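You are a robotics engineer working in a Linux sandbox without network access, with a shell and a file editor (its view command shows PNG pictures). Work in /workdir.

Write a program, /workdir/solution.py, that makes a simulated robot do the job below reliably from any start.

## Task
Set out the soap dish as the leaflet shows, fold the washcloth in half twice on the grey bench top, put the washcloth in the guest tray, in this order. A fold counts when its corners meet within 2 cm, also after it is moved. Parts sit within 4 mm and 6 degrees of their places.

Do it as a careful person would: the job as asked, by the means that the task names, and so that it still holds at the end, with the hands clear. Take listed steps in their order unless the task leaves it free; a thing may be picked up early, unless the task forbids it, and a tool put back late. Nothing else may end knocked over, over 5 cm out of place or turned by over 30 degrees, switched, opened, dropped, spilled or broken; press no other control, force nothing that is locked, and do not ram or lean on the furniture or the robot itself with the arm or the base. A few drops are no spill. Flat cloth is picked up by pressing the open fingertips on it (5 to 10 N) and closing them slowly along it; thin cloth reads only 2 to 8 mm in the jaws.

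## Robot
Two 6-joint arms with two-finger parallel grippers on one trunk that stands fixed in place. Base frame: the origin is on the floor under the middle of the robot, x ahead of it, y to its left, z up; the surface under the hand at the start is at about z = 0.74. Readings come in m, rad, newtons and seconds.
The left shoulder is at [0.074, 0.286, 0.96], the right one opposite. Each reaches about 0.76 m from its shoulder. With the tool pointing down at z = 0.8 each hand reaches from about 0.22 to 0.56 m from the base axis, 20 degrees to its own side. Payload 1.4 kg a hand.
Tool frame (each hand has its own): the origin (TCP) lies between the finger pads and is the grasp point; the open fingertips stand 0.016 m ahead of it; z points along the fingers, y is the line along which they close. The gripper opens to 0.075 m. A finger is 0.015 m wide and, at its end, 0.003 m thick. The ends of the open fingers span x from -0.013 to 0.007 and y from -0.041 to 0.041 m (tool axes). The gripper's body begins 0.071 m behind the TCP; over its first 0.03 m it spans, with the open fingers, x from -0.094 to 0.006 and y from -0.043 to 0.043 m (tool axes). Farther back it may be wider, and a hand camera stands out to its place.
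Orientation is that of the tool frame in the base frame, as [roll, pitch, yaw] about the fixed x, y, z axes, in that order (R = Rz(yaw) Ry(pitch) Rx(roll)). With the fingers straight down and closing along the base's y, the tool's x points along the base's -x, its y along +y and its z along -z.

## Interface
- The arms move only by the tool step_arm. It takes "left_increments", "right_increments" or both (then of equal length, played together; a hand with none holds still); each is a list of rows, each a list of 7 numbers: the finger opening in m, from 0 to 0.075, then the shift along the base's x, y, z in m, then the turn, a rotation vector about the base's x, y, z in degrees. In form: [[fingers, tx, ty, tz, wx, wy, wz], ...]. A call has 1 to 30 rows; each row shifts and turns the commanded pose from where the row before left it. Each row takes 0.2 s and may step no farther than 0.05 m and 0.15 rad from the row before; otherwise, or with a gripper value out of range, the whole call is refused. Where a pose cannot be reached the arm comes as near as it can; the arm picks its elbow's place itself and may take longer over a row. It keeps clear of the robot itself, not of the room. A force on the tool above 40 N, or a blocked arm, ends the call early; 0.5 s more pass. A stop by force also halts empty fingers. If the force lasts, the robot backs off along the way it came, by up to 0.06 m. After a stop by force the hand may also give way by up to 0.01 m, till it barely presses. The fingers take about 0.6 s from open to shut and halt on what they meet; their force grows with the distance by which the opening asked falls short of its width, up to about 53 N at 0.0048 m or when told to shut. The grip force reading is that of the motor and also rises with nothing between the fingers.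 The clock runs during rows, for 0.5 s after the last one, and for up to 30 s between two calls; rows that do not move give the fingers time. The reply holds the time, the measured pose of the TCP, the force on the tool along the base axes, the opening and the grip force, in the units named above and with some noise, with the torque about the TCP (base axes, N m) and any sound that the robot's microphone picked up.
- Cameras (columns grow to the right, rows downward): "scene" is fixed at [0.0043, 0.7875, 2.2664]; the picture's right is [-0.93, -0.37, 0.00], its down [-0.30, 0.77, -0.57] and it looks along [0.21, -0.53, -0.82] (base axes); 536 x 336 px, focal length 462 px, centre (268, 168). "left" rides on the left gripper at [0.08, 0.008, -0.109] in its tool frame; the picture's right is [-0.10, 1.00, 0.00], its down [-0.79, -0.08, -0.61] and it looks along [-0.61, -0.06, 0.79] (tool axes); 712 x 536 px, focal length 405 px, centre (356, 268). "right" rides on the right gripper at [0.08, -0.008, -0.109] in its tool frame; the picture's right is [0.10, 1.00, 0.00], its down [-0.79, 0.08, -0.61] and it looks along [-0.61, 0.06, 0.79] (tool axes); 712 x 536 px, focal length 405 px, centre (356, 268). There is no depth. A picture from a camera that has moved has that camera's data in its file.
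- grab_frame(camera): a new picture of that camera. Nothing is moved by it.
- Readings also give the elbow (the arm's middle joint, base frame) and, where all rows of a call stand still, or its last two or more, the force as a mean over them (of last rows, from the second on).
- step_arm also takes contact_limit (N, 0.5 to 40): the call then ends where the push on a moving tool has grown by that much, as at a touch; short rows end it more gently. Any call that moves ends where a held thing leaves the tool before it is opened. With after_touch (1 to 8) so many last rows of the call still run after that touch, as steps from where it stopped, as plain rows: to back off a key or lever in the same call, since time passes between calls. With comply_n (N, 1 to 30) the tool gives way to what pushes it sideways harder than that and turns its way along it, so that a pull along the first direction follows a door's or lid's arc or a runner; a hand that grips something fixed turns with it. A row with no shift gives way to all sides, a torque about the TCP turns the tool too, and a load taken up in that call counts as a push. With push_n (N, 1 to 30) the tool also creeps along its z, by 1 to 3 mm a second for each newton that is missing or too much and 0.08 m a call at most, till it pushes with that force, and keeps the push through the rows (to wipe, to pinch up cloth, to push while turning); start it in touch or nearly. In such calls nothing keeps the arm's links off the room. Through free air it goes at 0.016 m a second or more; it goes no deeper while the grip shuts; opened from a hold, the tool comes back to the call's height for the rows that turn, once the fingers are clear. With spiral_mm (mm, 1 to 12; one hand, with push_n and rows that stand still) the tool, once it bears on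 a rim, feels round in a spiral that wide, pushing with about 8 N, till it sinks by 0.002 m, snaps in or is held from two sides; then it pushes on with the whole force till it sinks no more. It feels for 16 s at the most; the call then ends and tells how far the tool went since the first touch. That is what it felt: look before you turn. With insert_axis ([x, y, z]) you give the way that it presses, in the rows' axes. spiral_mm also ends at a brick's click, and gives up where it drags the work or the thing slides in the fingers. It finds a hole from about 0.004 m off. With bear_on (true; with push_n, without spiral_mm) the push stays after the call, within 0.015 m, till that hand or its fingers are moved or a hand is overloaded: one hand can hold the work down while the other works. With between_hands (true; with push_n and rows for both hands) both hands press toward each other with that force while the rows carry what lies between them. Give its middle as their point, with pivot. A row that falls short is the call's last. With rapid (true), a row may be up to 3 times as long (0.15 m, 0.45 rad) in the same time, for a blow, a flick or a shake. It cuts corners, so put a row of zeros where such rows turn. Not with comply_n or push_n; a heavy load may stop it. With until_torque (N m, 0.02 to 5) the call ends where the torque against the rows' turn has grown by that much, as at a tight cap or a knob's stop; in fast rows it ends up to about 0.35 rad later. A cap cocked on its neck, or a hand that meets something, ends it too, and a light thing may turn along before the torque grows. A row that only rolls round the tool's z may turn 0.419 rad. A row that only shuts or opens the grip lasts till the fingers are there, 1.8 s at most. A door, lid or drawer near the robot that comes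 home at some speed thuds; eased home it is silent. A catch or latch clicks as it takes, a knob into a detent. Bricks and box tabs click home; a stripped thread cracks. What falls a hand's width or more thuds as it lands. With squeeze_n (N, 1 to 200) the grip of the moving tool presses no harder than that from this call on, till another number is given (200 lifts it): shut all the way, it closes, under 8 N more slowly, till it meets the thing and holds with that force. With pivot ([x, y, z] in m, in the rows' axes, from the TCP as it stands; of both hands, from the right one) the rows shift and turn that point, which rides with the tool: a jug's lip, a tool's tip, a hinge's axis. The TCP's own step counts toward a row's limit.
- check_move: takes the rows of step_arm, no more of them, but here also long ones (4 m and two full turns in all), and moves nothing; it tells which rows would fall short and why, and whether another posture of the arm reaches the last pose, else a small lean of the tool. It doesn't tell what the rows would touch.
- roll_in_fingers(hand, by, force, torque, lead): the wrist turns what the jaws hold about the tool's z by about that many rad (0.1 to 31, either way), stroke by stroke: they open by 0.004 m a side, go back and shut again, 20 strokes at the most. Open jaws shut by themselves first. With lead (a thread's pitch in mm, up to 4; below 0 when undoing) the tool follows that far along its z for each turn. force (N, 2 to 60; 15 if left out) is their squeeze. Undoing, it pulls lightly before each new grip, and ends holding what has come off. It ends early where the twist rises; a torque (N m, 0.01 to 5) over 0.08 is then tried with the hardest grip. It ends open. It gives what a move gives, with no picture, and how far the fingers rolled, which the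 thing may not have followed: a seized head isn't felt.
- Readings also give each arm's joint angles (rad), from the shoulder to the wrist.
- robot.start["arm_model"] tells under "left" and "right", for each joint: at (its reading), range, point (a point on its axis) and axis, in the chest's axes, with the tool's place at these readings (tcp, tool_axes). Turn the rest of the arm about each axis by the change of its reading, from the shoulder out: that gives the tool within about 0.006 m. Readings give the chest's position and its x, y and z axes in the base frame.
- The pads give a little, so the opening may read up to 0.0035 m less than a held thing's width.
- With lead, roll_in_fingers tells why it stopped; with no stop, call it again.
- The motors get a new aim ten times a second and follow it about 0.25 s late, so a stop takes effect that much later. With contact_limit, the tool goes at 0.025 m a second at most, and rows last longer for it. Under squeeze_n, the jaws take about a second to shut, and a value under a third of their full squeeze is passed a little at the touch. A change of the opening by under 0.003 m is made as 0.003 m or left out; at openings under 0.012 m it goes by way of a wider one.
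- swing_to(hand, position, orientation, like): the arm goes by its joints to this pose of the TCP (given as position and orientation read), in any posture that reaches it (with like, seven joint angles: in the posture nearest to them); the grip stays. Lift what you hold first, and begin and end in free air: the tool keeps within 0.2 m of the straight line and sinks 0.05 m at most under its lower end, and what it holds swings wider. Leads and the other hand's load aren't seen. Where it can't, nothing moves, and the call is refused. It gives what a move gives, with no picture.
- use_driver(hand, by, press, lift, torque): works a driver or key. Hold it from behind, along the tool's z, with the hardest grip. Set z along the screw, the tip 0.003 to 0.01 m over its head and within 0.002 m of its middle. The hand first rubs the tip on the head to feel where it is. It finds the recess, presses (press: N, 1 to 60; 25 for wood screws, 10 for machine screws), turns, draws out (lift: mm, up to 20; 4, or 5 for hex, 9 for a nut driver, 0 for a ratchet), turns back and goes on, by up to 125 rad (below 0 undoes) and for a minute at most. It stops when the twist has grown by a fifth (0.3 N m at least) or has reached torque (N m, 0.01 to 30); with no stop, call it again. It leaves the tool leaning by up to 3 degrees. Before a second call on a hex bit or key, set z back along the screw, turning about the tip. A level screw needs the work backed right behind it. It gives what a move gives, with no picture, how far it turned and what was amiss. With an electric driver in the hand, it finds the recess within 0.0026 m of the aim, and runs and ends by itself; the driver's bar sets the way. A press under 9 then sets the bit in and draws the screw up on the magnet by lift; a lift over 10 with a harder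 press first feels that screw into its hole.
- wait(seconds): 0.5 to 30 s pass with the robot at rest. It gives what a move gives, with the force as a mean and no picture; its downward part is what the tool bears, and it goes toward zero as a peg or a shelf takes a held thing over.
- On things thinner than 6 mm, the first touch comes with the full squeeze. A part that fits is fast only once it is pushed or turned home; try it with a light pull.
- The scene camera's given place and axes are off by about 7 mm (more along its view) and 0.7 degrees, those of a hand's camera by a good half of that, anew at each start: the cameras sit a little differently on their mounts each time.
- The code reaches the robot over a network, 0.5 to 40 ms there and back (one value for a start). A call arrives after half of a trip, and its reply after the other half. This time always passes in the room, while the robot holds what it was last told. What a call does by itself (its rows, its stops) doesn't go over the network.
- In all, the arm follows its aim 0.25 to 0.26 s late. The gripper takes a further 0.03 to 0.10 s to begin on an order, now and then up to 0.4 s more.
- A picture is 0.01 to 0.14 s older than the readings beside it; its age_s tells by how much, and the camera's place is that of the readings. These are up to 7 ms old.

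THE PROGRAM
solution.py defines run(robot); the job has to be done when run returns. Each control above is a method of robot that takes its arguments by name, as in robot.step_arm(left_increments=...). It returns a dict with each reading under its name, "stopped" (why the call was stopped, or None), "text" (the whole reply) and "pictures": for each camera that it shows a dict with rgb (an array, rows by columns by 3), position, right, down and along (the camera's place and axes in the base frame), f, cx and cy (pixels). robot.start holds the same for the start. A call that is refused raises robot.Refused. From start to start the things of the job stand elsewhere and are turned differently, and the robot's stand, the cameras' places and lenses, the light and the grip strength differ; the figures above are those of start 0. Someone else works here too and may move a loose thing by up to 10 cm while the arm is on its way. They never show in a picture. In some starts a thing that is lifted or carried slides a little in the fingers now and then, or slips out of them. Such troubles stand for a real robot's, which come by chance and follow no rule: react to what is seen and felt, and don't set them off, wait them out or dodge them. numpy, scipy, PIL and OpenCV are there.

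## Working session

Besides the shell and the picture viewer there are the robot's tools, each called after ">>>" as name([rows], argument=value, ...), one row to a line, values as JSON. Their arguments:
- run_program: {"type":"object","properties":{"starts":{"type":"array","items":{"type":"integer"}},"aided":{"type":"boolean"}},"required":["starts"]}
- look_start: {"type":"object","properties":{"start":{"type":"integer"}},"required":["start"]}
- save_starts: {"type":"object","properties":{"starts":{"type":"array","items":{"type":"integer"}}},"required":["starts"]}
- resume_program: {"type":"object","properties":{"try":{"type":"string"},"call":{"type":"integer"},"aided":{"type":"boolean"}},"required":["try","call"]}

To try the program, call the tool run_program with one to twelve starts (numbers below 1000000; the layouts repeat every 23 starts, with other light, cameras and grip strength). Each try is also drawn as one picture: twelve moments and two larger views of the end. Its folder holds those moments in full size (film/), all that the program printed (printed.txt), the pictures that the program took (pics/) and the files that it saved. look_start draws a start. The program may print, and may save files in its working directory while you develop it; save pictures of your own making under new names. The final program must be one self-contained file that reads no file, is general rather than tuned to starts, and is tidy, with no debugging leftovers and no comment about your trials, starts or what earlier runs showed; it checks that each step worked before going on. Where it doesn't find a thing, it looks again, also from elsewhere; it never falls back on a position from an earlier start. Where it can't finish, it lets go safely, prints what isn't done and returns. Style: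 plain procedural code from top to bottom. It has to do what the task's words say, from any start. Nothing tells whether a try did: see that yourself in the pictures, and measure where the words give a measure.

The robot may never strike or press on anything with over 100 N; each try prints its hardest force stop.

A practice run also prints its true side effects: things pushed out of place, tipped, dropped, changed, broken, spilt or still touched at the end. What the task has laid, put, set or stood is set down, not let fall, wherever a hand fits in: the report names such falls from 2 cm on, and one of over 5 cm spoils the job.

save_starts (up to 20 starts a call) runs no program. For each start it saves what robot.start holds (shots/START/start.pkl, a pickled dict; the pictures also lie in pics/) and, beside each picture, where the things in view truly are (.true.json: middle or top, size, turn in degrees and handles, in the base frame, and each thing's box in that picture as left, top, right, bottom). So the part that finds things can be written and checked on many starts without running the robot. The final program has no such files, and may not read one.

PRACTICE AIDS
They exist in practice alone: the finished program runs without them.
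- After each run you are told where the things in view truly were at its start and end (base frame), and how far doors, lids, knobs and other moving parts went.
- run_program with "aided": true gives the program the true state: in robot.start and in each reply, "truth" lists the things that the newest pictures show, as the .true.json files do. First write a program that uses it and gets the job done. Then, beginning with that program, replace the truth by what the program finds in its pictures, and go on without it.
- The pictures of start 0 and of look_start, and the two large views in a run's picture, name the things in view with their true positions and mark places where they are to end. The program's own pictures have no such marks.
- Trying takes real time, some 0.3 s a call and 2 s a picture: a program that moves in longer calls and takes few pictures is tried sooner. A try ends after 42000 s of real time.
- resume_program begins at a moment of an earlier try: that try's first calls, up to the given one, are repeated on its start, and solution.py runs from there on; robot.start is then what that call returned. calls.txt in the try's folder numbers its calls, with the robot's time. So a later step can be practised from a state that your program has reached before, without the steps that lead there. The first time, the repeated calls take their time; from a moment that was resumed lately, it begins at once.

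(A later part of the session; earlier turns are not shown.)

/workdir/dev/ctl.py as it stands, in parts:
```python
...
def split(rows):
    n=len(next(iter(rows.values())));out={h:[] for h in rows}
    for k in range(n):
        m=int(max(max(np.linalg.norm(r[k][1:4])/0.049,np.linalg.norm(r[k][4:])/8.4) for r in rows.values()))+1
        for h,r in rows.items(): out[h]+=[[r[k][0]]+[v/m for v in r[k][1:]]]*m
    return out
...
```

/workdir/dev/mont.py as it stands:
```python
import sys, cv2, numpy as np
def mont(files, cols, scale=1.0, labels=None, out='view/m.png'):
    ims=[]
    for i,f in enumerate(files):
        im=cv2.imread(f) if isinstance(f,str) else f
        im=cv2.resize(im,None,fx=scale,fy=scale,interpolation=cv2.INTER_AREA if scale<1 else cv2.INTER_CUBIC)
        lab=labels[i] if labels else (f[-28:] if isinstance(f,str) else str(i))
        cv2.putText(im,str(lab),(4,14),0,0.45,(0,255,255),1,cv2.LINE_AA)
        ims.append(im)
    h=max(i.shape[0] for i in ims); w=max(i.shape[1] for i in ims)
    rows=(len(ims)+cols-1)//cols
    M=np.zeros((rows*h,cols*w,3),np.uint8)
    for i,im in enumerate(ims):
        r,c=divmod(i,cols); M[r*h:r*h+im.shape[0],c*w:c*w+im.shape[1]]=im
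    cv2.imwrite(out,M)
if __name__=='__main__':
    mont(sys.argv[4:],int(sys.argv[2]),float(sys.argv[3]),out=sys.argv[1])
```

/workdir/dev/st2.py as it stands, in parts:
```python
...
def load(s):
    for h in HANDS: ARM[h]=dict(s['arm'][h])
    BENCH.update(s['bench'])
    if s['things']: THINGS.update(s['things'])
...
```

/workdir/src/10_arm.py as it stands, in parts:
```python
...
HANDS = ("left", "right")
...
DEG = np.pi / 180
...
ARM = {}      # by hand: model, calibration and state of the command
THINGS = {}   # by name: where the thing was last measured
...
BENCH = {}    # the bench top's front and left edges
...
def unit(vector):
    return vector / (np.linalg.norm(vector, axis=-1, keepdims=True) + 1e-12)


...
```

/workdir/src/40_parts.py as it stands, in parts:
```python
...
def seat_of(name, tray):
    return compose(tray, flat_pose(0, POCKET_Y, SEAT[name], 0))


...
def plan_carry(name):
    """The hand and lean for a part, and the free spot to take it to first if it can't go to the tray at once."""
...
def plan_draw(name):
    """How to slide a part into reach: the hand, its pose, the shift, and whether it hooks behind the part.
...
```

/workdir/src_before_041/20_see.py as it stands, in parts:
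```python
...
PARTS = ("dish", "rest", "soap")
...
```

```bash
cd /workdir; grep -n -B6 -A3 "STOP stopped.*force\|hardest at 1" runs/041_start85/dbg.txt | cut -c1-260 | head -60; python3 - <<'E'
import glob,re,numpy as np
for d in sorted(glob.glob('/workdir/runs/041_start*')):
    e=[]
    for l in open(d+'/force.txt'):
        for m in re.finditer(r"\('(.)', \[[^\]]*\], \[([^\]]*)\]",l):
            q=eval(m[2]); 
            if q[2]<0.75: e.append((int(l.split()[0]),m[1],q[2]))
    print(d[-2:],len(e),e[:40])
E
```

```text
177-[264] WALL 23 sim 411.2000
178-[264] plan soap [(1.8, 'right', 15, None)]
179-[268] fits soap right [(0.71, 52), (0.67, 52)]
180-[268] take soap (0.4829 0.0546 0.7400 | 2.8) hand (0.4768 0.0431 0.7910 | -177.5)
181-[270] STOP stopped in row 2 (right hand): the arm was blocked (hand on something outside); the commanded pose is now the measured one ["right joints allow a turn about the tool's z of: [1.396, -0.175]", 'stops so far: 1']
182-[271] STOP stopped in row 3 (right hand): the arm was blocked (hand on something outside); the commanded pose is now the measured one ["right joints allow a turn about the tool's z of: [1.396, 0.0]", 'stops so far: 2']
183:[273] STOP stopped in row 3 (right hand): the force on the tool passed its limit at 50 N (the readings are from after the stop); the commanded pose is now the measured one ["right hand out of reach, approached as far as the arm can: row 2 (row 2: the arm c
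184-[275] STOP stopped in row 3 (right hand): the arm was blocked (hand on something outside); the commanded pose is now the measured one ["right joints allow a turn about the tool's z of: [1.396, 0.0]", 'stops so far: 4, the hardest at 50 N']
185:[277] STOP stopped in row 1 (right hand): the force on the tool passed its limit at 40 N (the readings are from after the stop); the commanded pose is now the measured one ["right joints allow a turn about the tool's z of: [1.396, -0.175]", 'stops so far: 
186-[280] fits soap right [(0.63, 52), (0.73, 52)]
187-[280] take soap (0.4850 0.0551 0.7419 | 2.9) hand (0.4797 0.0448 0.7807 | -178.6)
188:[281] STOP stopped in row 6 (right hand): the force on the tool passed its limit at 112 N (the readings are from after the stop); the commanded pose is now the measured one ["right joints allow a turn about the tool's z of: [1.396, -2.793]", 'stops so far:
189:[283] STOP stopped in row 3 (right hand): the arm was blocked (hand on something outside); the commanded pose is now the measured one ["right joints allow a turn about the tool's z of: [1.396, 0.0]", 'stops so far: 7, the hardest at 112 N']
190:[285] STOP stopped in row 3 (right hand): the arm was blocked (hand on something outside); the commanded pose is now the measured one ["right joints allow a turn about the tool's z of: [1.396, -0.175]", 'stops so far: 8, the hardest at 112 N']
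191:[287] STOP stopped in row 3 (right hand): the arm was blocked (hand on something outside); the commanded pose is now the measured one ["right joints allow a turn about the tool's z of: [1.396, 0.0]", 'stops so far: 9, the hardest at 112 N']
192-[287] grip at [-14.6661 -13.6056  -6.3074] 0.0215
193:[288] STOP stopped in row 1 (right hand): the force on the tool passed its limit at 40 N (the readings are from after the stop); the commanded pose is now the measured one ["right joints allow a turn about the tool's z of: [1.396, -0.175]", 'stops so far: 
194-[289] width 0.0428
195-[292] fits soap right [(0.0, 27), (0.0, 27), (0.06, 33), (0.0, 29), (0.0, 25)]
196-[295] fits soap right [(0.27, 26), (0.0, 27), (0.59, 27), (0.14, 28), (0.28, 25)]
--
286-[381] pressed l: along -2.3 across -1.3 z 4.2 tilt -0.42 yaw -0.0 w 29.9 | 
287-[382] closed l: along -1.1 across -0.7 z 4.0 tilt -0.20 yaw -0.0 w 7.4 | 
288-[385] CLOTH aside [[395, 69, 3], [450, -3, 30], [207, 50, 9], [298, 242, 5]] d03 198 d12 250 d01 95 d23 213 d02 189 d13 289 open 0.4800 top 0.0520 w [0.0071, 0.0] t 575.9000
289-[385] aside 
290-[389] corner right (array([0.1936, 0.0516]), 22, 0.0) ('(0.2141 0.0575 0.7400 | -87.6)', 90)
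291-[395] over r: along 1.1 across -2.9 z 10.2 tilt 0.09 yaw -0.7 w 29.9 | 
292:[396] STOP None ["right hand out of reach, approached as far as the arm can: row 1 (row 1: the arm would meet the robot's body; short by 0.026 m and 0.07 rad)", "right joints allow a turn about the tool's z of: [2.618, 0.0]", 'stops so far: 10, the hardest
293:[397] STOP None ["right hand out of reach, approached as far as the arm can: row 1 (row 1: the arm would meet the robot's body; short by 0.026 m and 0.052 rad)", "right joints allow a turn about the tool's z of: [2.618, 0.0]", 'stops so far: 10, the hardes
294-[397] pressed r: along 1.2 across -3.0 z 10.3 tilt 0.09 yaw -0.7 w 29.9 | 
295-[398] closed r: along 2.3 across -3.1 z 10.4 tilt 0.35 yaw -0.3 w 0.0 | 
296-[403] corner right (array([0.1894, 0.0595]), 18, 0.0) ('(0.2103 0.0638 0.7400 | -92.0)', 90)
297:[404] STOP None ["right hand out of reach, approached as far as the arm can: row 2 (row 2: the arm would meet the robot's body; short by 0.008 m and 0.017 rad)", "right joints allow a turn about the tool's z of: [2.443, 0.0]", 'stops so far: 10, the hardes
298:[405] STOP None ["right hand out of reach, approached as far as the arm can: row 1 (row 1: the arm would meet the robot's body; short by 0.035 m and 0.07 rad)", "right joints allow a turn about the tool's z of: [2.443, 0.0]", 'stops so far: 10, the hardest
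299:[406] STOP None ["right hand out of reach, approached as far as the arm can: row 1 (row 1: the arm would meet the robot's body; short by 0.033 m and 0.07 rad)", "right joints allow a turn about the tool's z of: [2.443, 0.0]", 'stops so far: 10, the hardest
300:[407] STOP None ["right hand out of reach, approached as far as the arm can: row 1 (row 1: the arm would meet the robot's body; short by 0.03 m and 0.07 rad)", "right joints allow a turn about the tool's z of: [2.443, 0.0]", 'stops so far: 10, the hardest 
301:[408] STOP None ["right hand out of reach, approached as far as the arm can: row 1 (row 1: the arm would meet the robot's body; short by 0.032 m and 0.07 rad)", "right joints allow a turn about the tool's z of: [2.443, 0.0]", 'stops so far: 10, the hardest
302:[409] STOP None ["right hand out of reach, approached as far as the arm can: row 1 (row 1: the arm would meet the robot's body; short by 0.036 m and 0.07 rad)", "right joints allow a turn about the tool's z of: [2.443, 0.0]", 'stops so far: 10, the hardest
303-[409] over r: along 0.7 across -10.8 z 36.3 tilt 0.72 yaw 3.3 w 29.9 | 
304:[410] STOP None ["right hand out of reach, approached as far as the arm can: row 1 (row 1: the arm would meet the robot's body; short by 0.016 m and 0.017 rad)", "right joints allow a turn about the tool's z of: [2.443, 0.0]", 'stops so far: 10, the hardes
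305:[411] STOP None ["right hand out of reach, approached as far as the arm can: row 1 (row 1: the arm would meet the robot's body; short by 0.026 m and 0.052 rad)", "right joints allow a turn about the tool's z of: [2.443, 0.0]", 'stops so far: 10, the hardes
306-[411] pressed r: along 0.8 across -10.8 z 36.2 tilt 0.72 yaw 3.3 w 29.9 | 
307-[412] closed r: along 1.0 across -10.9 z 35.1 tilt 0.73 yaw 2.9 w 0.0 | 
308-[416] corner right (array([0.1913, 0.0578]), 19, 0.0) ('(0.2121 0.0624 0.7400 | -91.0)', 90)
309-[418] over r: along 1.1 across -0.0 z 9.9 tilt 0.01 yaw 0.2 w 29.9 | 
310:[420] STOP None ["right hand out of reach, approached as far as the arm can: row 1 (row 1: the arm would meet the robot's body; short by 0.013 m and 0.035 rad)", "right joints allow a turn about the tool's z of: [0.349, 0.0]", 'stops so far: 10, the hardes
311-[420] pressed r: along 2.0 across -0.3 z 5.5 tilt 0.10 yaw 0.0 w 29.9 | 
312-[421] closed r: along 1.0 across 0.3 z 5.8 tilt 0.07 yaw -0.4 w 3.7 | 
313-[424] stretch 0.0994 [0.0006 0.1002 0.0074]
--
393-[637] pressed l: along -1.2 across -0.5 z 4.9 tilt -0.13 yaw 0.0 w 45.1 | 
394-[638] closed l: along -11.0 across -1.0 z 4.2 tilt -2.11 yaw 0.7 w 4.4 | 
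395-[641] CLOTH aside [[391, 253, 21], [400, 214, 6], [316, 117, 3], [372, 95, 29]] d03 159 d12 128 d01 43 d23 66 d02 156 d13 124 open 0.2900 top 0.0630 w [0.0039, 0.0] t 1082.8000
396-[641] aside 
397-[644] corner right (array([0.3057, 0.1154]), -31, 0.1) ('(0.3234 0.1001 0.7400 | -165.8)', 90)
398-[649] over r: along 1.2 across 1.9 z 10.9 tilt 0.16 yaw 0.1 w 29.9 | 
399:[651] STOP None ['right hand out of reach, approached as far as the arm can: row 1 (row 1: the arm would meet the other arm; short by 0.024 m and 0.052 rad)', "right joints allow a turn about the tool's z of: [1.222, 0.0]", 'stops so far: 10, the hardest a
400-[651] pressed r: along 1.7 across 0.9 z 9.9 tilt 0.27 yaw 0.1 w 29.9 | 
401-[652] closed r: along 1.5 across 0.5 z 9.8 tilt 0.16 yaw 0.2 w 4.6 | 
402-[655] stretch 0.0719 [-0.0047  0.0662  0.0045]
70 41 [(18, 'r', 0.74), (19, 'r', 0.74), (43, 'l', 0.7), (44, 'l', 0.7), (62, 'l', 0.68), (63, 'l', 0.68), (64, 'l', 0.68), (66, 'l', 0.72), (67, 'l', 0.72), (73, 'r', 0.67), (74, 'r', 0.67), (77, 'l', 0.63), (78, 'l', 0.63), (197, 'l', 0.6), (198, 'l', 0.6), (200, 'l', 0.69), (201, 'l', 0.69), (204, 'r', 0.62), (205, 'r', 0.62), (207, 'r', 0.68), (208, 'r', 0.68), (210, 'r', 0.72), (211, 'r', 0.73), (212, 'r', 0.67), (213, 'r', 0.67), (214, 'r', 0.67), (264, 'r', 0.53), (265, 'r', 0.53), (267, 'r', 0.61), (268, 'r', 0.62), (269, 'r', 0.62), (271, 'r', 0.68), (272, 'r', 0.67), (273, 'r', 0.68), (274, 'r', 0.61), (275, 'r', 0.61), (425, 'r', 0.59), (426, 'r', 0.59), (427, 'r', 0.59), (555, 'r', 0.64)]
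72 20 [(45, 'l', 0.68), (46, 'l', 0.68), (60, 'l', 0.56), (61, 'l', 0.56), (63, 'l', 0.7), (64, 'l', 0.7), (79, 'r', 0.68), (80, 'r', 0.68), (164, 'l', 0.55), (165, 'l', 0.55), (166, 'l', 0.55), (168, 'l', 0.68), (169, 'l', 0.68), (170, 'l', 0.69), (171, 'l', 0.69), (173, 'l', 0.74), (179, 'l', 0.71), (180, 'l', 0.71), (477, 'r', 0.7), (478, 'r', 0.7)]
74 10 [(43, 'l', 0.69), (44, 'l', 0.69), (46, 'l', 0.69), (47, 'l', 0.69), (61, 'l', 0.61), (62, 'l', 0.61), (64, 'l', 0.74), (65, 'l', 0.74), (80, 'r', 0.74), (81, 'r', 0.74)]
76 39 [(19, 'r', 0.73), (20, 'r', 0.73), (21, 'r', 0.73), (47, 'l', 0.6), (48, 'l', 0.6), (50, 'l', 0.67), (51, 'l', 0.67), (78, 'r', 0.66), (79, 'r', 0.66), (86, 'r', 0.7), (87, 'r', 0.7), (88, 'r', 0.7), (304, 'r', 0.48), (305, 'r', 0.48), (306, 'r', 0.48), (308, 'r', 0.66), (309, 'r', 0.66), (310, 'r', 0.66), (312, 'r', 0.71), (313, 'r', 0.71), (314, 'r', 0.71), (315, 'r', 0.71), (316, 'r', 0.71), (317, 'r', 0.71), (318, 'r', 0.71), (319, 'r', 0.64), (320, 'r', 0.64), (495, 'r', 0.61), (496, 'r', 0.61), (508, 'r', 0.63), (509, 'r', 0.63), (510, 'r', 0.63), (685, 'r', 0.65), (686, 'r', 0.64), (687, 'r', 0.64), (700, 'r', 0.72), (701, 'r', 0.72), (712, 'r', 0.7), (713, 'r', 0.7)]
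77 17 [(42, 'l', 0.64), (43, 'l', 0.64), (48, 'l', 0.72), (49, 'l', 0.72), (63, 'l', 0.58), (64, 'l', 0.58), (66, 'l', 0.68), (67, 'l', 0.68), (76, 'r', 0.71), (77, 'r', 0.7), (78, 'r', 0.7), (87, 'r', 0.7), (88, 'r', 0.7), (100, 'r', 0.72), (101, 'r', 0.72), (595, 'r', 0.73), (596, 'r', 0.73)]
79 26 [(52, 'l', 0.62), (53, 'l', 0.62), (61, 'l', 0.61), (62, 'l', 0.61), (68, 'r', 0.69), (69, 'r', 0.69), (75, 'l', 0.62), (76, 'l', 0.62), (82, 'r', 0.71), (83, 'r', 0.71), (196, 'l', 0.58), (197, 'l', 0.58), (199, 'l', 0.67), (200, 'l', 0.69), (201, 'l', 0.69), (202, 'l', 0.69), (203, 'l', 0.7), (204, 'l', 0.7), (205, 'l', 0.7), (207, 'l', 0.74), (208, 'l', 0.74), (209, 'l', 0.74), (210, 'l', 0.67), (211, 'l', 0.67), (485, 'r', 0.73), (486, 'r', 0.72)]
80 53 [(65, 'r', 0.7), (66, 'r', 0.7), (72, 'l', 0.63), (73, 'l', 0.63), (86, 'r', 0.74), (87, 'r', 0.74), (98, 'r', 0.74), (99, 'r', 0.74), (140, 'r', 0.67), (141, 'r', 0.67), (143, 'r', 0.72), (144, 'r', 0.71), (145, 'r', 0.7), (146, 'r', 0.7), (147, 'r', 0.7), (148, 'r', 0.7), (149, 'r', 0.7), (150, 'r', 0.7), (152, 'r', 0.71), (153, 'r', 0.72), (154, 'r', 0.72), (155, 'r', 0.72), (156, 'r', 0.72), (157, 'r', 0.71), (158, 'r', 0.71), (159, 'r', 0.63), (160, 'r', 0.63), (242, 'l', 0.63), (243, 'l', 0.63), (262, 'l', 0.66), (263, 'l', 0.66), (268, 'l', 0.66), (269, 'l', 0.66), (279, 'l', 0.71), (280, 'l', 0.7), (281, 'l', 0.7), (310, 'l', 0.49), (311, 'l', 0.44), (312, 'l', 0.44), (313, 'l', 0.43)]
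83 37 [(19, 'r', 0.74), (20, 'r', 0.74), (52, 'l', 0.6), (53, 'l', 0.6), (54, 'l', 0.6), (56, 'l', 0.62), (57, 'l', 0.62), (69, 'r', 0.6), (70, 'r', 0.6), (72, 'r', 0.73), (73, 'r', 0.73), (80, 'r', 0.58), (81, 'r', 0.58), (88, 'l', 0.68), (89, 'l', 0.68), (91, 'l', 0.71), (92, 'l', 0.72), (93, 'l', 0.72), (94, 'l', 0.72), (95, 'l', 0.72), (96, 'l', 0.72), (97, 'l', 0.72), (98, 'l', 0.72), (100, 'l', 0.74), (101, 'l', 0.74), (102, 'l', 0.74), (103, 'l', 0.74), (259, 'r', 0.7), (260, 'r', 0.7), (262, 'r', 0.64), (263, 'r', 0.64), (264, 'r', 0.63), (266, 'r', 0.74), (267, 'r', 0.74), (268, 'r', 0.74), (272, 'r', 0.7), (273, 'r', 0.7)]
85 34 [(18, 'r', 0.74), (19, 'r', 0.74), (48, 'l', 0.71), (49, 'l', 0.71), (51, 'l', 0.64), (52, 'l', 0.64), (265, 'r', 0.54), (266, 'r', 0.53), (267, 'r', 0.53), (269, 'r', 0.48), (270, 'r', 0.57), (271, 'r', 0.44), (272, 'r', 0.44), (273, 'r', 0.46), (274, 'r', 0.56), (275, 'r', 0.4), (276, 'r', 0.44), (277, 'r', 0.5), (278, 'r', 0.5), (279, 'r', 0.51), (281, 'r', 0.58), (282, 'r', 0.51), (283, 'r', 0.41), (284, 'r', 0.46), (285, 'r', 0.49), (286, 'r', 0.5), (287, 'r', 0.43), (288, 'r', 0.5), (289, 'r', 0.5), (290, 'r', 0.6), (291, 'r', 0.6), (480, 'r', 0.54), (481, 'r', 0.54), (612, 'r', 0.69)]
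87 42 [(19, 'r', 0.74), (20, 'r', 0.74), (43, 'l', 0.72), (44, 'l', 0.71), (52, 'l', 0.59), (53, 'l', 0.59), (54, 'l', 0.59), (62, 'l', 0.66), (63, 'l', 0.66), (69, 'r', 0.6), (70, 'r', 0.6), (176, 'l', 0.61), (177, 'l', 0.61), (183, 'l', 0.72), (184, 'l', 0.72), (276, 'r', 0.74), (277, 'r', 0.74), (287, 'l', 0.68), (288, 'l', 0.68), (289, 'l', 0.68), (291, 'l', 0.57), (292, 'l', 0.57), (294, 'l', 0.62), (295, 'l', 0.59), (296, 'l', 0.64), (297, 'l', 0.66), (298, 'l', 0.66), (299, 'l', 0.66), (300, 'l', 0.66), (302, 'l', 0.66), (303, 'l', 0.62), (304, 'l', 0.64), (305, 'l', 0.64), (306, 'l', 0.61), (307, 'l', 0.62), (308, 'l', 0.62), (431, 'r', 0.64), (432, 'r', 0.64), (547, 'r', 0.73), (548, 'r', 0.73)]
89 38 [(18, 'r', 0.74), (19, 'r', 0.74), (42, 'l', 0.68), (43, 'l', 0.68), (45, 'l', 0.64), (46, 'l', 0.64), (54, 'l', 0.65), (55, 'l', 0.65), (57, 'l', 0.72), (58, 'l', 0.72), (64, 'r', 0.7), (65, 'r', 0.7), (74, 'l', 0.71), (75, 'l', 0.71), (76, 'l', 0.71), (102, 'l', 0.63), (103, 'l', 0.62), (104, 'l', 0.62), (106, 'l', 0.61), (107, 'l', 0.61), (165, 'r', 0.62), (166, 'r', 0.62), (168, 'r', 0.68), (169, 'r', 0.68), (171, 'r', 0.72), (172, 'r', 0.72), (173, 'r', 0.74), (174, 'r', 0.7), (175, 'r', 0.7), (359, 'r', 0.55), (360, 'r', 0.55), (362, 'r', 0.7), (374, 'r', 0.71), (375, 'r', 0.71), (495, 'r', 0.65), (496, 'r', 0.65), (614, 'r', 0.6), (615, 'r', 0.6)]
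90 10 [(42, 'l', 0.62), (43, 'l', 0.62), (45, 'l', 0.62), (46, 'l', 0.62), (60, 'l', 0.57), (61, 'l', 0.57), (66, 'l', 0.62), (67, 'l', 0.62), (80, 'r', 0.73), (81, 'r', 0.73)]
```

```bash
cd /workdir; cp -r src src_before_042; cat dev/st9b.py | head -40; cat > dev/plancheck.py <<'E'
from lib import *
import lib
dbg=lambda *a:None; lib.dbg=dbg
runs={}
for d in sorted(glob.glob('/workdir/runs/032_start*')+glob.glob('/workdir/runs/041_start*')):
    if os.path.exists(d+'/state_survey.pkl'): runs[int(d.split('start')[1])%23]=d
print(sorted(runs))
for k,d in sorted(runs.items()):
    out=f'{k:2d} {d[-2:]} '
    for lim in map(float,sys.argv[1:]):
        a,t,m,s,b,n,tr=pickle.load(open(d+'/state_survey.pkl','rb'))
        ARM.update(a);THINGS.clear();THINGS.update(t);BENCH.update(b)
        for h in HANDS: ARM[h]['range'][2,0]=lim
        for name in PARTS:
            txt=''
            for step in range(5):
                p=plan_carry(name)
                if p:
                    txt+=f'{p[0][0]}{p[1]/DEG:.0f}'
                    if p[2] is None: break
                    THINGS[name]=p[2]; txt+='>'
                else:
                    p=plan_draw(name)
                    if not p: txt+='NONE'; break
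                    tilt=np.arccos(-p[1][1][2,2])/DEG
                    txt+=f"D{p[0][0]}{tilt:.0f}{'b' if p[3] else ''}>"; THINGS[name]=THINGS[name][0]+p[2]-0.01*unit(p[2]),THINGS[name][1]
            THINGS[name]=seat_of(name,THINGS['tray'])
            out+=f'{txt:20s}'
        out+=' || '
    print(out,flush=True)
E
cd dev; time python3 plancheck.py 0.55 0.70
```

```text
from st3 import *
for k in (0,27,56,103,136,154,200,194):
    s=S[k]; load(s); pts=grip_points(s['outline']); c={h:min(pts,key=lambda p:np.linalg.norm(p['place'][:2]-s['true'][i,:2])) for h,i in zip(HANDS,(3,2))}
    g=[corner_grip(h,c[h],-X) for h in HANDS]; left=raised(g[0]['pose'],0.025); right=g[1]['pose']
    taken=np.r_[arm_points("right", right), arm_points("right", raised(right, 0.06))]
    out=[]
    for point in np.linspace(left[0], np.r_[right[0][:2], left[0][2]] + 0.22 * Y, 11)[::2]:
        t=right[0]-point; p=(point, tool_axes(-105*DEG, 38*DEG)); d=cdist(arm_points('left',p),taken); i,j=np.unravel_index(d.argmin(),d.shape)
        out.append(f"{d.min():.3f}({i},{j}){'' if in_reach('left',[p]) else 'R'}{'' if clears_stand('left',p) else 'S'}")
    print('R',k,ps(left),ps(right),round(np.arccos(-right[1][2,2])/DEG),round(cdist(arm_points('left',left),taken).min(),3),*out)
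[0, 1, 2, 3, 4, 5, 6, 7, 8, 9, 10, 11, 12, 13, 14, 15, 16, 17, 18, 19, 20, 21, 22]
 0 46 l5>r0               r20                 Dl37>r30>r0          || l5>r0               r20                 Dl39>r35>r-5         || 
 1 70 l5>r5               Dl31>r35>r5         r25>r5               || l5>r5               Dl33>r35>r5         r30>r5               || 
 2 48 l5>r-10             Dl35>l30>r-10       l-5>r-10             || l10>r-15            Dl37>l35>r-15       l-10>r-10            || 
 3 72 l5>r5               l35>r5              l5>r5                || l5>r5               Dl33>l35>r5         l5>r5                || 
 4 50 r20                 Dl32b>l5>r5         l5>r5                || r20                 Dl34b>l5>r5         l5>r5                || 
 5 74 l5>r5               l30>r5              l5>r5                || l5>r5               l30>r5              l5>r5                || 
 6 52 l5>r5               Dl24b>l5>r5         l5>r5                || l5>r10              Dl26b>l10>r10       l5>r10               || 
 7 76 l5>r5               l10>r5              r-10                 || l5>r5               l10>r5              l35>r5               || 
 8 77 r20                 l15>r5              l5>r5                || l5>r5               l15>r5              l5>r5                || 
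 9 55 l5>r10              l5>r10              l5>r10               || l5>r10              l5>r10              l5>r10               || 
10 79 l5>r5               l25>r5              r35>r5               || l5>r5               l30>r5              r35>r5               || 
11 80 r15                 r30>r5              l35>r10              || r15                 r35>r10             l35>r10              || 
12 58 l5>r5               l20>r5              l5>r5                || l5>r5               l20>r5              l5>r10               || 
13 59 r-20                l5>r5               r20                  || r-15                l5>r5               r20                  || 
14 83 l-10>r5             l5>r5               r35>r5               || l-15>r5             l5>r5               r35>r5               || 
15 61 l5>r5               Dl45>l35>r5         l5>r5                || l5>r5               Dl47>l35>r5         l5>r5                || 
16 85 l5>r5               l5>r5               r15                  || l5>r5               l5>r5               r15                  || 
17 63 l5>r5               Dr25>l25>r5         l5>r5                || l5>r0               Dr27>l30>r0         l5>r-5               || 
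18 87 l0>r5               Dl17>l10>r5         Dr33>l30>r5          || l5>r5               Dl30b>l5>r5         Dr35>l35>r5          || 
19 65 l5>r5               l15>r5              l35>r5               || l5>r5               l20>r5              Dr25>l30>r5          || 
20 89 l10>r5              r25>r5              l5>r5                || l10>r5              r30>r5              l5>r5                || 
21 90 l5>r10              l30>r10             l25>r10              || l5>r10              l30>r10             l25>r10              || 
22 68 l-5>r5              l15>r5              l5>r5                || Dl15>l5>r5          l20>r5              l5>r5                || 
real	0m58.728s
user	0m55.443s
sys	0m3.368s
```

```bash
cd /workdir; sed -n '/CHECKPOINT survey/,$p' runs/041_start90/dbg.txt | cut -c1-200 | head -60; tail -5 runs/041_start90/dbg.txt | cut -c1-200
```

```text
[83] CHECKPOINT survey call 83 cpu 15.5814
[83] WALL 8 sim 154.8000
[83] plan dish [(inf, 'right', -20, None), (3.9, 'left', 5, '(0.3000 -0.1000 0.7400 | 45.0)'), (inf, 'right', -20, '(0.2800 -0.2200 0.7400 | 0.0)')]
[87] fits dish left [(0.9, 88), (0.85, 88)]
[87] take dish (0.3935 0.2592 0.7410 | 19.6) hand (0.3902 0.2621 0.7902 | -160.0)
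[91] fits dish left [(0.73, 88), (0.88, 88)]
[91] take dish (0.3935 0.2587 0.7421 | 19.5) hand (0.3927 0.2582 0.7712 | -160.7)
[94] grip at [-0.3556 -0.2763 -0.6661] 0.0008
[95] width 0.0573
[98] fits dish left [(0.73, 66), (0.31, 68), (0.32, 66), (0.54, 68), (0.36, 70)]
[98] held dish [ 0.8937 -0.3041  0.2316] [0.2687 0.6499 0.2669]
[99] STOP stopped in row 19 (left hand): the held thing left the tool; the commanded pose is now the measured one ["left joints allow a turn about the tool's z of: [1.396, -2.793]"]
[108] fits dish left [(0.1, 88), (0.56, 68), (0.24, 89)]
[111] fits dish left [(0.59, 97), (0.68, 97), (0.34, 87)]
[111] plan dish [(0.5, 'right', 10, None)]
[116] fits dish right [(0.22, 88), (0.32, 88)]
[123] fits dish left [(0.59, 88), (0.49, 88), (0.2, 94)]
[126] fits dish left [(0.67, 97), (0.66, 97), (0.38, 89)]
[126] plan dish [(0.5, 'right', 10, None)]
[131] fits dish right [(0.36, 88), (0.24, 88)]
[138] fits dish left [(0.62, 88), (0.59, 88), (0.23, 96)]
[141] fits dish left [(0.66, 97), (0.58, 96), (0.26, 91)]
[141] plan dish [(0.5, 'right', 10, None)]
[146] fits dish right [(0.34, 88), (0.35, 88)]
[153] fits dish left [(0.64, 88), (0.62, 88), (0.37, 94)]
[156] fits dish left [(0.63, 95), (0.63, 95), (0.22, 92)]
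[156] plan dish [(0.5, 'right', 10, None)]
[161] fits dish right [(0.41, 88), (0.32, 88)]
[168] fits dish left [(0.6, 88), (0.67, 88), (0.22, 95)]
[171] fits dish left [(0.7, 94), (0.7, 92), (0.22, 92)]
[171] plan dish [(0.5, 'right', 10, None)]
[176] fits dish right [(0.27, 88), (0.28, 88)]
[183] fits dish left [(0.65, 88), (0.62, 88), (0.25, 95)]
[186] fits dish left [(0.63, 93), (0.66, 93), (0.23, 92)]
[186] plan dish [(0.5, 'right', 10, None)]
[191] fits dish right [(0.28, 88), (0.28, 88)]
[198] fits dish left [(0.7, 88), (0.6, 88), (0.24, 95)]
[201] fits dish left [(0.59, 95), (0.67, 95), (0.19, 93)]
[201] plan dish [(0.5, 'right', 10, None)]
[206] fits dish right [(0.3, 88), (0.26, 88)]
[214] fits dish left [(0.6, 88), (0.58, 88), (0.23, 95)]
[217] fits dish left [(0.66, 91), (0.68, 91), (0.23, 92)]
[217] plan dish [(0.5, 'right', 10, None)]
[222] fits dish right [(0.38, 88), (0.34, 88)]
[229] fits dish left [(0.6, 88), (0.61, 88), (0.19, 94)]
[233] fits dish left [(0.7, 92), (0.68, 92), (0.24, 92)]
[233] plan dish [(0.5, 'right', 10, None)]
[238] fits dish right [(0.28, 88), (0.26, 88)]
[245] fits dish left [(0.59, 88), (0.56, 88), (0.21, 96)]
[248] fits dish left [(0.69, 95), (0.66, 95), (0.13, 92)]
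[248] plan dish [(0.5, 'right', 10, None)]
[253] fits dish right [(0.27, 88), (0.24, 88)]
[260] fits dish left [(0.65, 88), (0.67, 88), (0.25, 96)]
[263] fits dish left [(0.73, 91), (0.67, 91), (0.23, 92)]
[263] plan dish [(0.5, 'right', 10, None)]
[268] fits dish right [(0.27, 88), (0.31, 88)]
[275] fits dish left [(0.66, 88), (0.67, 88), (0.22, 94)]
[278] fits dish left [(0.65, 95), (0.65, 94), (0.18, 93)]
[279] SUMMARY wall 27
[263] plan dish [(0.5, 'right', 10, None)]
[268] fits dish right [(0.27, 88), (0.31, 88)]
[275] fits dish left [(0.66, 88), (0.67, 88), (0.22, 94)]
[278] fits dish left [(0.65, 95), (0.65, 94), (0.18, 93)]
[279] SUMMARY wall 27
```

```bash
cd /workdir; for s in 70 83 87 89; do echo == $s; sed -n '/CHECKPOINT parts/,/CHECKPOINT half/p' runs/041_start$s/dbg.txt | grep -E "BOX|pairs|corner |CLOTH (look|draped|hanging)|STOP|stretch" | cut -c1-250 | awk '/stretch/{s=$0;next} {if(s){print s;s=""};print}'; done
```

```text
== 70
[351] CLOTH look 0 [[491, -38, 3], [538, -137, 3], [317, -45, 6], [462, 103, 4]] d03 144 d12 239 d01 110 d23 207 d02 174 d13 252 open 0.4300 top 0.0540 w [0.0, 0.0] t 542.2000
[351] BOX 0 (0.4600 -0.0170 0.7400 | -25.7) size [211. 164.] stray 32 gaps [13. 19. 36.  9.] corners [[312, -28], [550, -160], [552, 18], [426, 101]] 0.4432 
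[351] pairs [(1.3, [0.465, 0.105], [0.321, -0.044], -1), (5.3, [0.321, -0.044], [0.538, -0.144], -1), (5.9, [0.465, 0.105], [0.538, -0.144], 1)]
[355] corner left (array([0.4657, 0.1027]), -115, 0.3) ('(0.4523 0.0834 0.7400 | 110.3)', -40)
[367] corner right (array([ 0.3206, -0.0413]), 24, 0.1) ('(0.3434 -0.0356 0.7400 | -111.0)', 90)
[379] stretch 0.1171 [0.0002 0.1131 0.0007]
[383] CLOTH hanging [[614, 188, 96], [597, -76, 31], [619, -102, 273], [622, 144, 277]] d03 186 d12 244 d01 272 d23 246 d02 340 d13 331 open 0.1700 top 0.3060 w [0.0045, 0.007] t 609.2000
[386] CLOTH draped [[568, 168, 3], [574, -111, 3], [323, -105, 11], [332, 150, 3]] d03 237 d12 251 d01 279 d23 255 d02 367 d13 356 open 0.9200 top 0.0220 w [0.0045, 0.007] t 617.6000
[407] CLOTH look 0 [[570, 167, 3], [574, -111, 3], [302, -101, 4], [313, 162, 4]] d03 257 d12 272 d01 278 d23 263 d02 379 d13 378 open 0.9600 top 0.0140 w [0.0, 0.0] t 665.3000
[407] BOX 0 (0.4443 0.0264 0.7400 | 0.3) size [271. 272.] stray 9 gaps [7. 5. 5. 1.] corners [[304, -108], [581, -111], [578, 170], [314, 155]] 0.9932 
[407] pairs [(0.3, [0.573, 0.168], [0.576, -0.108], 1), (1.9, [0.318, 0.164], [0.304, -0.1], -1), (1.9, [0.304, -0.1], [0.576, -0.108], -1)]
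[411] corner left (array([0.5728, 0.1667]), -132, 0.0) ('(0.5543 0.1522 0.7400 | 93.0)', -90)
[418] STOP stopped in row 3 (left hand): the held thing left the tool; the commanded pose is now the measured one ["left joints allow a turn about the tool's z of: [0.873, -1.745]"]
[428] corner right (array([ 0.5812, -0.0979]), 138, 0.9) ('(0.5640 -0.0854 0.7400 | -112.3)', 65)
[440] stretch 0.1300 [-0.0008  0.1243 -0.0006]
[444] CLOTH hanging [[276, 159, 285], [280, -114, 280], [276, -130, 54], [274, 146, 39]] d03 246 d12 227 d01 273 d23 276 d02 370 d13 355 open 0.1300 top 0.3010 w [0.0026, 0.0048] t 737.4000
[447] CLOTH draped [[574, 153, 7], [575, -119, 3], [326, -126, 4], [321, 150, 6]] d03 253 d12 249 d01 272 d23 276 d02 373 d13 370 open 0.9800 top 0.0170 w [0.0026, 0.0048] t 744.8000
[468] CLOTH look 0 [[596, 145, 3], [587, -130, 3], [326, -126, 4], [322, 150, 6]] d03 274 d12 261 d01 275 d23 276 d02 383 d13 386 open 1.0000 top 0.0100 w [0.0, 0.0] t 792.5000
[468] BOX 0 (0.4601 0.0113 0.7400 | -1.2) size [276. 279.] stray 5 gaps [3. 4. 6. 5.] corners [[324, -126], [591, -131], [605, 148], [321, 154]] 1.0356 
[488] CLOTH hanging [[519, 151, 3], [541, -125, 14], [506, -120, 5], [498, 156, 5]] d03 22 d12 36 d01 277 d23 276 d02 271 d13 284 open 0.1900 top 0.1360 w [0.0048, 0.0038] t 824.3000
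[490] CLOTH draped [[471, 149, 7], [453, -128, 9], [454, -124, 3], [465, 153, 3]] d03 8 d12 7 d01 278 d23 277 d02 274 d13 281 open 0.4900 top 0.0260 w [0.0048, 0.0038] t 828.7000
[504] CLOTH look 1 [[471, 149, 7], [454, -128, 9], [455, -123, 3], [465, 153, 3]] d03 8 d12 8 d01 278 d23 276 d02 272 d13 281 open 0.5200 top 0.0170 w [0.0, 0.0] t 860.4000
[504] BOX 1 (0.4000 0.0174 0.7400 | -3.0) size [141. 282.] stray 6 gaps [3. 5. 5. 3.] corners [[322, -122], [462, -125], [479, 153], [338, 163]] 0.5371 
== 83
[341] CLOTH look 0 [[461, -1, 3], [522, -101, 3], [325, 9, 3], [470, 132, 4]] d03 133 d12 226 d01 117 d23 190 d02 136 d13 239 open 0.3900 top 0.0510 w [0.0, 0.0] t 505.8000
[341] BOX 0 (0.4307 -0.0010 0.7400 | 25.6) size [140. 201.] stray 25 gaps [18. 10. 18.  1.] corners [[408, -105], [527, -84], [456, 152], [333, 33]] 0.3938 
[341] pairs [(1.8, [0.467, 0.134], [0.323, 0.013], -1), (2.8, [0.467, 0.134], [0.519, -0.093], 1), (3.3, [0.323, 0.013], [0.519, -0.093], -1)]
[345] corner left (array([0.466 , 0.1326]), -131, 0.1) ('(0.4479 0.1176 0.7400 | 94.5)', -40)
[358] corner right (array([ 0.3201, -0.0039]), 79, 0.3) ('(0.3285 0.0181 0.7400 | -55.8)', 90)
[370] CLOTH hanging [[605, 169, 92], [625, -87, 65], [606, -35, 251], [623, 133, 273]] d03 185 d12 194 d01 258 d23 170 d02 259 d13 303 open 0.2100 top 0.3040 w [0.0046, 0.0073] t 572.4000
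[373] CLOTH draped [[565, 159, 3], [531, -117, 3], [299, -32, 3], [322, 143, 3]] d03 244 d12 247 d01 278 d23 177 d02 327 d13 334 open 0.8200 top 0.0400 w [0.0046, 0.0069] t 580.8000
[386] CLOTH look 0 [[569, 159, 3], [532, -117, 3], [297, -72, 3], [308, 176, 3]] d03 262 d12 239 d01 278 d23 248 d02 357 d13 369 open 0.9000 top 0.0260 w [0.0, 0.0] t 611.1000
[386] BOX 0 (0.4222 0.0384 0.7400 | -6.0) size [261. 262.] stray 17 gaps [ 7. 11.  7. 11.] corners [[297, -59], [531, -126], [571, 164], [290, 175]] 0.9312 
[386] pairs [(0.7, [0.564, 0.162], [0.528, -0.115], 1), (1.2, [0.303, 0.176], [0.293, -0.068], -1), (1.4, [0.564, 0.162], [0.303, 0.176], -1)]
[390] corner left (array([0.566, 0.158]), 222, 0.1) ('(0.5461 0.1455 0.7400 | 87.1)', -90)
[406] corner right (array([ 0.537 , -0.1078]), 130, 0.1) ('(0.5189 -0.0928 0.7400 | -94.6)', 90)
[422] stretch 0.1300 [ 0.0009  0.1256 -0.0007]
[426] CLOTH hanging [[277, 187, 286], [283, -90, 274], [283, -100, 49], [277, 175, 38]] d03 248 d12 225 d01 277 d23 275 d02 372 d13 355 open 0.1000 top 0.2980 w [0.0017, 0.0073] t 684.9000
[429] CLOTH draped [[578, 181, 8], [584, -97, 3], [336, -104, 10], [326, 172, 5]] d03 252 d12 248 d01 278 d23 276 d02 374 d13 373 open 0.9600 top 0.0160 w [0.0017, 0.0073] t 692.4000
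[442] CLOTH look 0 [[602, 173, 3], [602, -99, 3], [336, -104, 11], [326, 172, 5]] d03 276 d12 266 d01 272 d23 276 d02 384 d13 387 open 1.0000 top 0.0110 w [0.0, 0.0] t 723.0000
[442] BOX 0 (0.4625 0.0389 0.7400 | 1.0) size [274. 278.] stray 4 gaps [5. 5. 4. 5.] corners [[332, -102], [600, -99], [599, 180], [319, 176]] 1.0296 
[463] CLOTH hanging [[533, 181, 8], [526, -96, 3], [509, -99, 7], [510, 175, 4]] d03 24 d12 18 d01 277 d23 274 d02 281 d13 271 open 0.1600 top 0.1350 w [0.0033, 0.0036] t 753.2000
[465] CLOTH draped [[464, 186, 8], [474, -92, 7], [467, -96, 3], [464, 183, 3]] d03 6 d12 9 d01 278 d23 279 d02 282 d13 275 open 0.4900 top 0.0250 w [0.0036, 0.0036] t 757.4000
[479] CLOTH look 1 [[464, 186, 8], [474, -92, 7], [467, -96, 3], [464, 183, 3]] d03 6 d12 9 d01 278 d23 279 d02 282 d13 275 open 0.5100 top 0.0280 w [0.0, 0.0] t 790.3000
[479] BOX 1 (0.4010 0.0474 0.7400 | -0.9) size [137. 280.] stray 12 gaps [ 7. 14.  4.  1.] corners [[338, -81], [474, -104], [465, 189], [327, 186]] 0.5180 
== 87
[369] CLOTH look 0 [[453, -5, 3], [516, -96, 3], [292, -23, 8], [467, 127, 4]] d03 133 d12 236 d01 111 d23 231 d02 162 d13 228 open 0.4600 top 0.0530 w [0.0, 0.0] t 598.7000
[369] BOX 0 (0.4230 0.0083 0.7400 | -31.4) size [204. 182.] stray 35 gaps [18. 10. 37. 19.] corners [[267, -21], [487, -120], [530, 27], [407, 148]] 0.4795 
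[369] pairs [(1.5, [0.459, 0.132], [0.285, -0.019], -1), (3.0, [0.459, 0.132], [0.512, -0.106], 1), (3.4, [0.285, -0.019], [0.512, -0.106], -1)]
[373] corner left (array([0.4602, 0.1286]), -132, 0.3) ('(0.4416 0.1142 0.7400 | 92.7)', -40)
[384] corner right (array([ 0.2836, -0.0169]), 12, 0.4) ('(0.3070 -0.0160 0.7400 | -122.9)', 90)
[396] stretch 0.1157 [-0.0007  0.1115  0.0006]
[400] CLOTH hanging [[631, 210, 82], [638, -60, 31], [615, -71, 277], [620, 174, 272]] d03 194 d12 247 d01 275 d23 245 d02 342 d13 336 open 0.1300 top 0.2970 w [0.0048, 0.0037] t 664.1000
[403] CLOTH draped [[566, 202, 3], [576, -76, 3], [324, -73, 3], [325, 178, 3]] d03 242 d12 252 d01 278 d23 251 d02 366 d13 357 open 0.9200 top 0.0200 w [0.0051, 0.0039] t 672.4000
[416] CLOTH look 0 [[567, 201, 3], [576, -76, 3], [306, -75, 3], [308, 195, 4]] d03 259 d12 270 d01 277 d23 270 d02 380 d13 381 open 0.9800 top 0.0140 w [0.0, 0.0] t 701.2000
[416] BOX 0 (0.4319 0.0621 0.7400 | 0.5) size [274. 273.] stray 9 gaps [4. 6. 6. 3.] corners [[295, -71], [570, -78], [568, 206], [295, 192]] 1.0097 
[416] pairs [(0.3, [0.562, 0.204], [0.566, -0.073], 1), (2.3, [0.299, 0.201], [0.299, -0.07], -1), (2.5, [0.299, -0.07], [0.566, -0.073], -1)]
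[420] corner left (array([0.5615, 0.2021]), -132, 0.3) ('(0.5431 0.1875 0.7400 | 93.3)', -90)
[433] corner right (array([ 0.5714, -0.0664]), 136, 0.8) ('(0.5520 -0.0533 0.7400 | -89.0)', 90)
[439] STOP stopped in row 4 (right hand): the held thing left the tool; the commanded pose is now the measured one ["right joints allow a turn about the tool's z of: [0.524, -0.873]"]
[448] stretch 0.1300 [-0.0015  0.1259 -0.003 ]
[452] CLOTH hanging [[269, 192, 282], [289, -80, 281], [295, -95, 54], [271, 180, 34]] d03 248 d12 228 d01 273 d23 277 d02 367 d13 359 open 0.1200 top 0.2970 w [0.0039, 0.0046] t 773.1000
[455] CLOTH draped [[572, 185, 3], [583, -85, 3], [319, -91, 3], [319, 187, 6]] d03 253 d12 264 d01 270 d23 278 d02 374 d13 379 open 0.9800 top 0.0180 w [0.0039, 0.0046] t 780.4000
[468] CLOTH look 0 [[590, 179, 3], [589, -96, 3], [319, -91, 3], [320, 186, 6]] d03 270 d12 270 d01 275 d23 277 d02 383 d13 390 open 1.0000 top 0.0090 w [0.0, 0.0] t 811.7000
[468] BOX 0 (0.4468 0.0490 0.7400 | -2.2) size [276. 280.] stray 5 gaps [3. 5. 7. 1.] corners [[307, -83], [577, -98], [592, 184], [311, 193]] 1.0395 
[487] CLOTH hanging [[517, 182, 4], [546, -93, 8], [536, -91, 4], [496, 181, 5]] d03 21 d12 11 d01 277 d23 275 d02 274 d13 279 open 0.1800 top 0.1380 w [0.0035, 0.0051] t 842.1000
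[489] CLOTH draped [[471, 192, 8], [477, -87, 9], [476, -87, 3], [467, 191, 3]] d03 6 d12 6 d01 279 d23 278 d02 279 d13 278 open 0.5100 top 0.0240 w [0.0035, 0.0051] t 846.5000
[511] CLOTH look 1 [[471, 192, 8], [477, -87, 9], [476, -87, 3], [467, 191, 3]] d03 6 d12 6 d01 279 d23 278 d02 279 d13 278 open 0.5100 top 0.0240 w [0.0, 0.0] t 898.5000
[511] BOX 1 (0.4026 0.0551 0.7400 | 0.3) size [139. 280.] stray 7 gaps [4. 4. 5. 1.] corners [[332, -85], [473, -85], [471, 196], [334, 194]] 0.5234 
== 89
[413] CLOTH look 0 [[371, -18, 3], [431, -115, 3], [242, -6, 4], [361, 119, 4]] d03 137 d12 218 d01 114 d23 173 d02 130 d13 244 open 0.3900 top 0.0490 w [0.0, 0.0] t 656.4000
[413] BOX 0 (0.3472 -0.0056 0.7400 | 30.5) size [135. 217.] stray 24 gaps [16. 18. 19.  5.] corners [[345, -121], [454, -80], [354, 141], [236, 38]] 0.4028 
[413] pairs [(1.7, [0.361, 0.122], [0.242, -0.003], -1), (2.7, [0.361, 0.122], [0.434, -0.109], 1), (6.8, [0.361, 0.122], [0.438, -0.071], 1)]
[417] corner left (array([0.3612, 0.1192]), -115, 0.4) ('(0.3477 0.0999 0.7400 | 109.9)', -40)
[428] corner right (array([ 0.241 , -0.0081]), 57, 0.1) ('(0.2571 0.0090 0.7400 | -78.2)', 90)
[439] CLOTH hanging [[620, 158, 25], [542, -93, 37], [580, -55, 273], [574, 118, 263]] d03 246 d12 242 d01 263 d23 173 d02 329 d13 311 open 0.1700 top 0.2870 w [0.007, 0.0025] t 719.8000
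[442] CLOTH draped [[548, 66, 9], [530, -98, 3], [286, -57, 9], [289, 123, 7]] d03 265 d12 247 d01 165 d23 180 d02 289 d13 327 open 0.7100 top 0.0240 w [0.007, 0.0025] t 728.0000
[444] STOP None ["left hand out of reach, approached as far as the arm can: row 1 (row 1: the arm would meet the robot's body; short by 0.006 m and 0.017 rad)", "left joints allow a turn about the tool's z of: [1.396, 0.0]", "right joints allow a tur
[445] STOP None ["left hand out of reach, approached as far as the arm can: row 1 (row 1: the arm would meet the robot's body; short by 0.012 m and 0.017 rad)", "left joints allow a turn about the tool's z of: [1.396, 0.0]", "right joints allow a tur
[446] STOP None ["left hand out of reach, approached as far as the arm can: row 1 (row 1: the arm would meet the robot's body; short by 0.01 m and 0.0 rad)", "left joints allow a turn about the tool's z of: [1.396, 0.0]", "right joints allow a turn a
[458] CLOTH look 0 [[548, 67, 9], [530, -98, 3], [263, -52, 3], [278, 81, 20]] d03 271 d12 271 d01 166 d23 135 d02 309 d13 310 open 0.7300 top 0.0250 w [0.0, 0.0] t 761.0000
[458] BOX 0 (0.4155 0.0269 0.7400 | -7.3) size [265. 211.] stray 20 gaps [3. 5. 5. 3.] corners [[267, -55], [532, -100], [563, 127], [300, 135]] 0.7616 
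[458] pairs [(1.9, [0.262, -0.05], [0.531, -0.095], -1), (2.4, [0.564, 0.121], [0.531, -0.095], 1), (4.9, [0.564, 0.121], [0.281, 0.131], -1)]
[462] corner left (array([ 0.2644, -0.0517]), 29, 0.1) ('(0.2817 -0.0392 0.7400 | 139.5)', -90)
[467] STOP stopped in row 5 (left hand): the held thing left the tool; the commanded pose is now the measured one ["left joints allow a turn about the tool's z of: [2.443, -1.745]", 'stops so far: 1, the hardest at 40 N']
[471] corner left (array([ 0.2641, -0.0592]), 29, 0.9) ('(0.2815 -0.0470 0.7400 | 138.6)', -90)
[480] STOP stopped in row 5 (left hand): the held thing left the tool; the commanded pose is now the measured one ["left joints allow a turn about the tool's z of: [2.443, -1.745]", 'stops so far: 1, the hardest at 40 N']
[484] corner left (array([ 0.2608, -0.0647]), 32, 0.1) ('(0.2774 -0.0514 0.7400 | 142.3)', -90)
[489] STOP stopped in row 4 (left hand): the held thing left the tool; the commanded pose is now the measured one ["left joints allow a turn about the tool's z of: [1.745, -0.175]", 'stops so far: 1, the hardest at 40 N']
[497] corner right (array([ 0.5237, -0.0963]), 125, 0.5) ('(0.5071 -0.0796 0.7400 | -100.1)', 40)
[510] stretch 0.1180 [0.001  0.1127 0.0023]
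[514] CLOTH hanging [[608, -93, 14], [568, -98, 259], [575, 148, 279], [578, 181, 34]] d03 276 d12 247 d01 248 d23 247 d02 360 d13 359 open 0.1100 top 0.2920 w [0.0034, 0.0067] t 870.1000
[517] CLOTH draped [[544, -114, 3], [276, -97, 3], [283, 151, 5], [536, 164, 4]] d03 278 d12 248 d01 269 d23 253 d02 372 d13 368 open 0.9700 top 0.0230 w [0.0034, 0.0067] t 878.1000
[530] CLOTH look 0 [[544, -114, 3], [269, -120, 3], [264, 151, 3], [536, 164, 4]] d03 278 d12 271 d01 275 d23 272 d02 386 d13 390 open 1.0000 top 0.0090 w [0.0, 0.0] t 908.5000
[530] BOX 0 (0.4029 0.0249 0.7400 | 1.3) size [279. 279.] stray 5 gaps [2. 3. 3. 6.] corners [[267, -117], [545, -112], [539, 169], [261, 160]] 1.0486 
[543] STOP stopped in row 9 (left hand): the held thing left the tool; the commanded pose is now the measured one ["left joints allow a turn about the tool's z of: [0.873, -3.316]", "right joints allow a turn about the tool's z of: [3.316, -0.873]", 
[551] CLOTH hanging [[557, -116, 18], [524, -104, 3], [532, 168, 13], [544, 161, 15]] d03 277 d12 272 d01 38 d23 14 d02 285 d13 266 open 0.1600 top 0.1420 w [0.0053, 0.005] t 945.9000
[553] CLOTH draped [[456, -115, 8], [465, -106, 3], [458, 170, 3], [460, 163, 9]] d03 278 d12 276 d01 14 d23 9 d02 285 d13 269 open 0.4900 top 0.0230 w [0.0053, 0.005] t 950.4000
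[567] CLOTH look 1 [[456, -115, 8], [465, -106, 3], [460, 170, 3], [462, 162, 9]] d03 277 d12 276 d01 14 d23 10 d02 285 d13 268 open 0.5200 top 0.0160 w [0.0, 0.0] t 983.0000
[567] BOX 1 (0.3965 0.0298 0.7400 | 0.5) size [137. 285.] stray 6 gaps [3. 7. 7. 1.] corners [[328, -113], [465, -113], [465, 174], [327, 170]] 0.5282 
```

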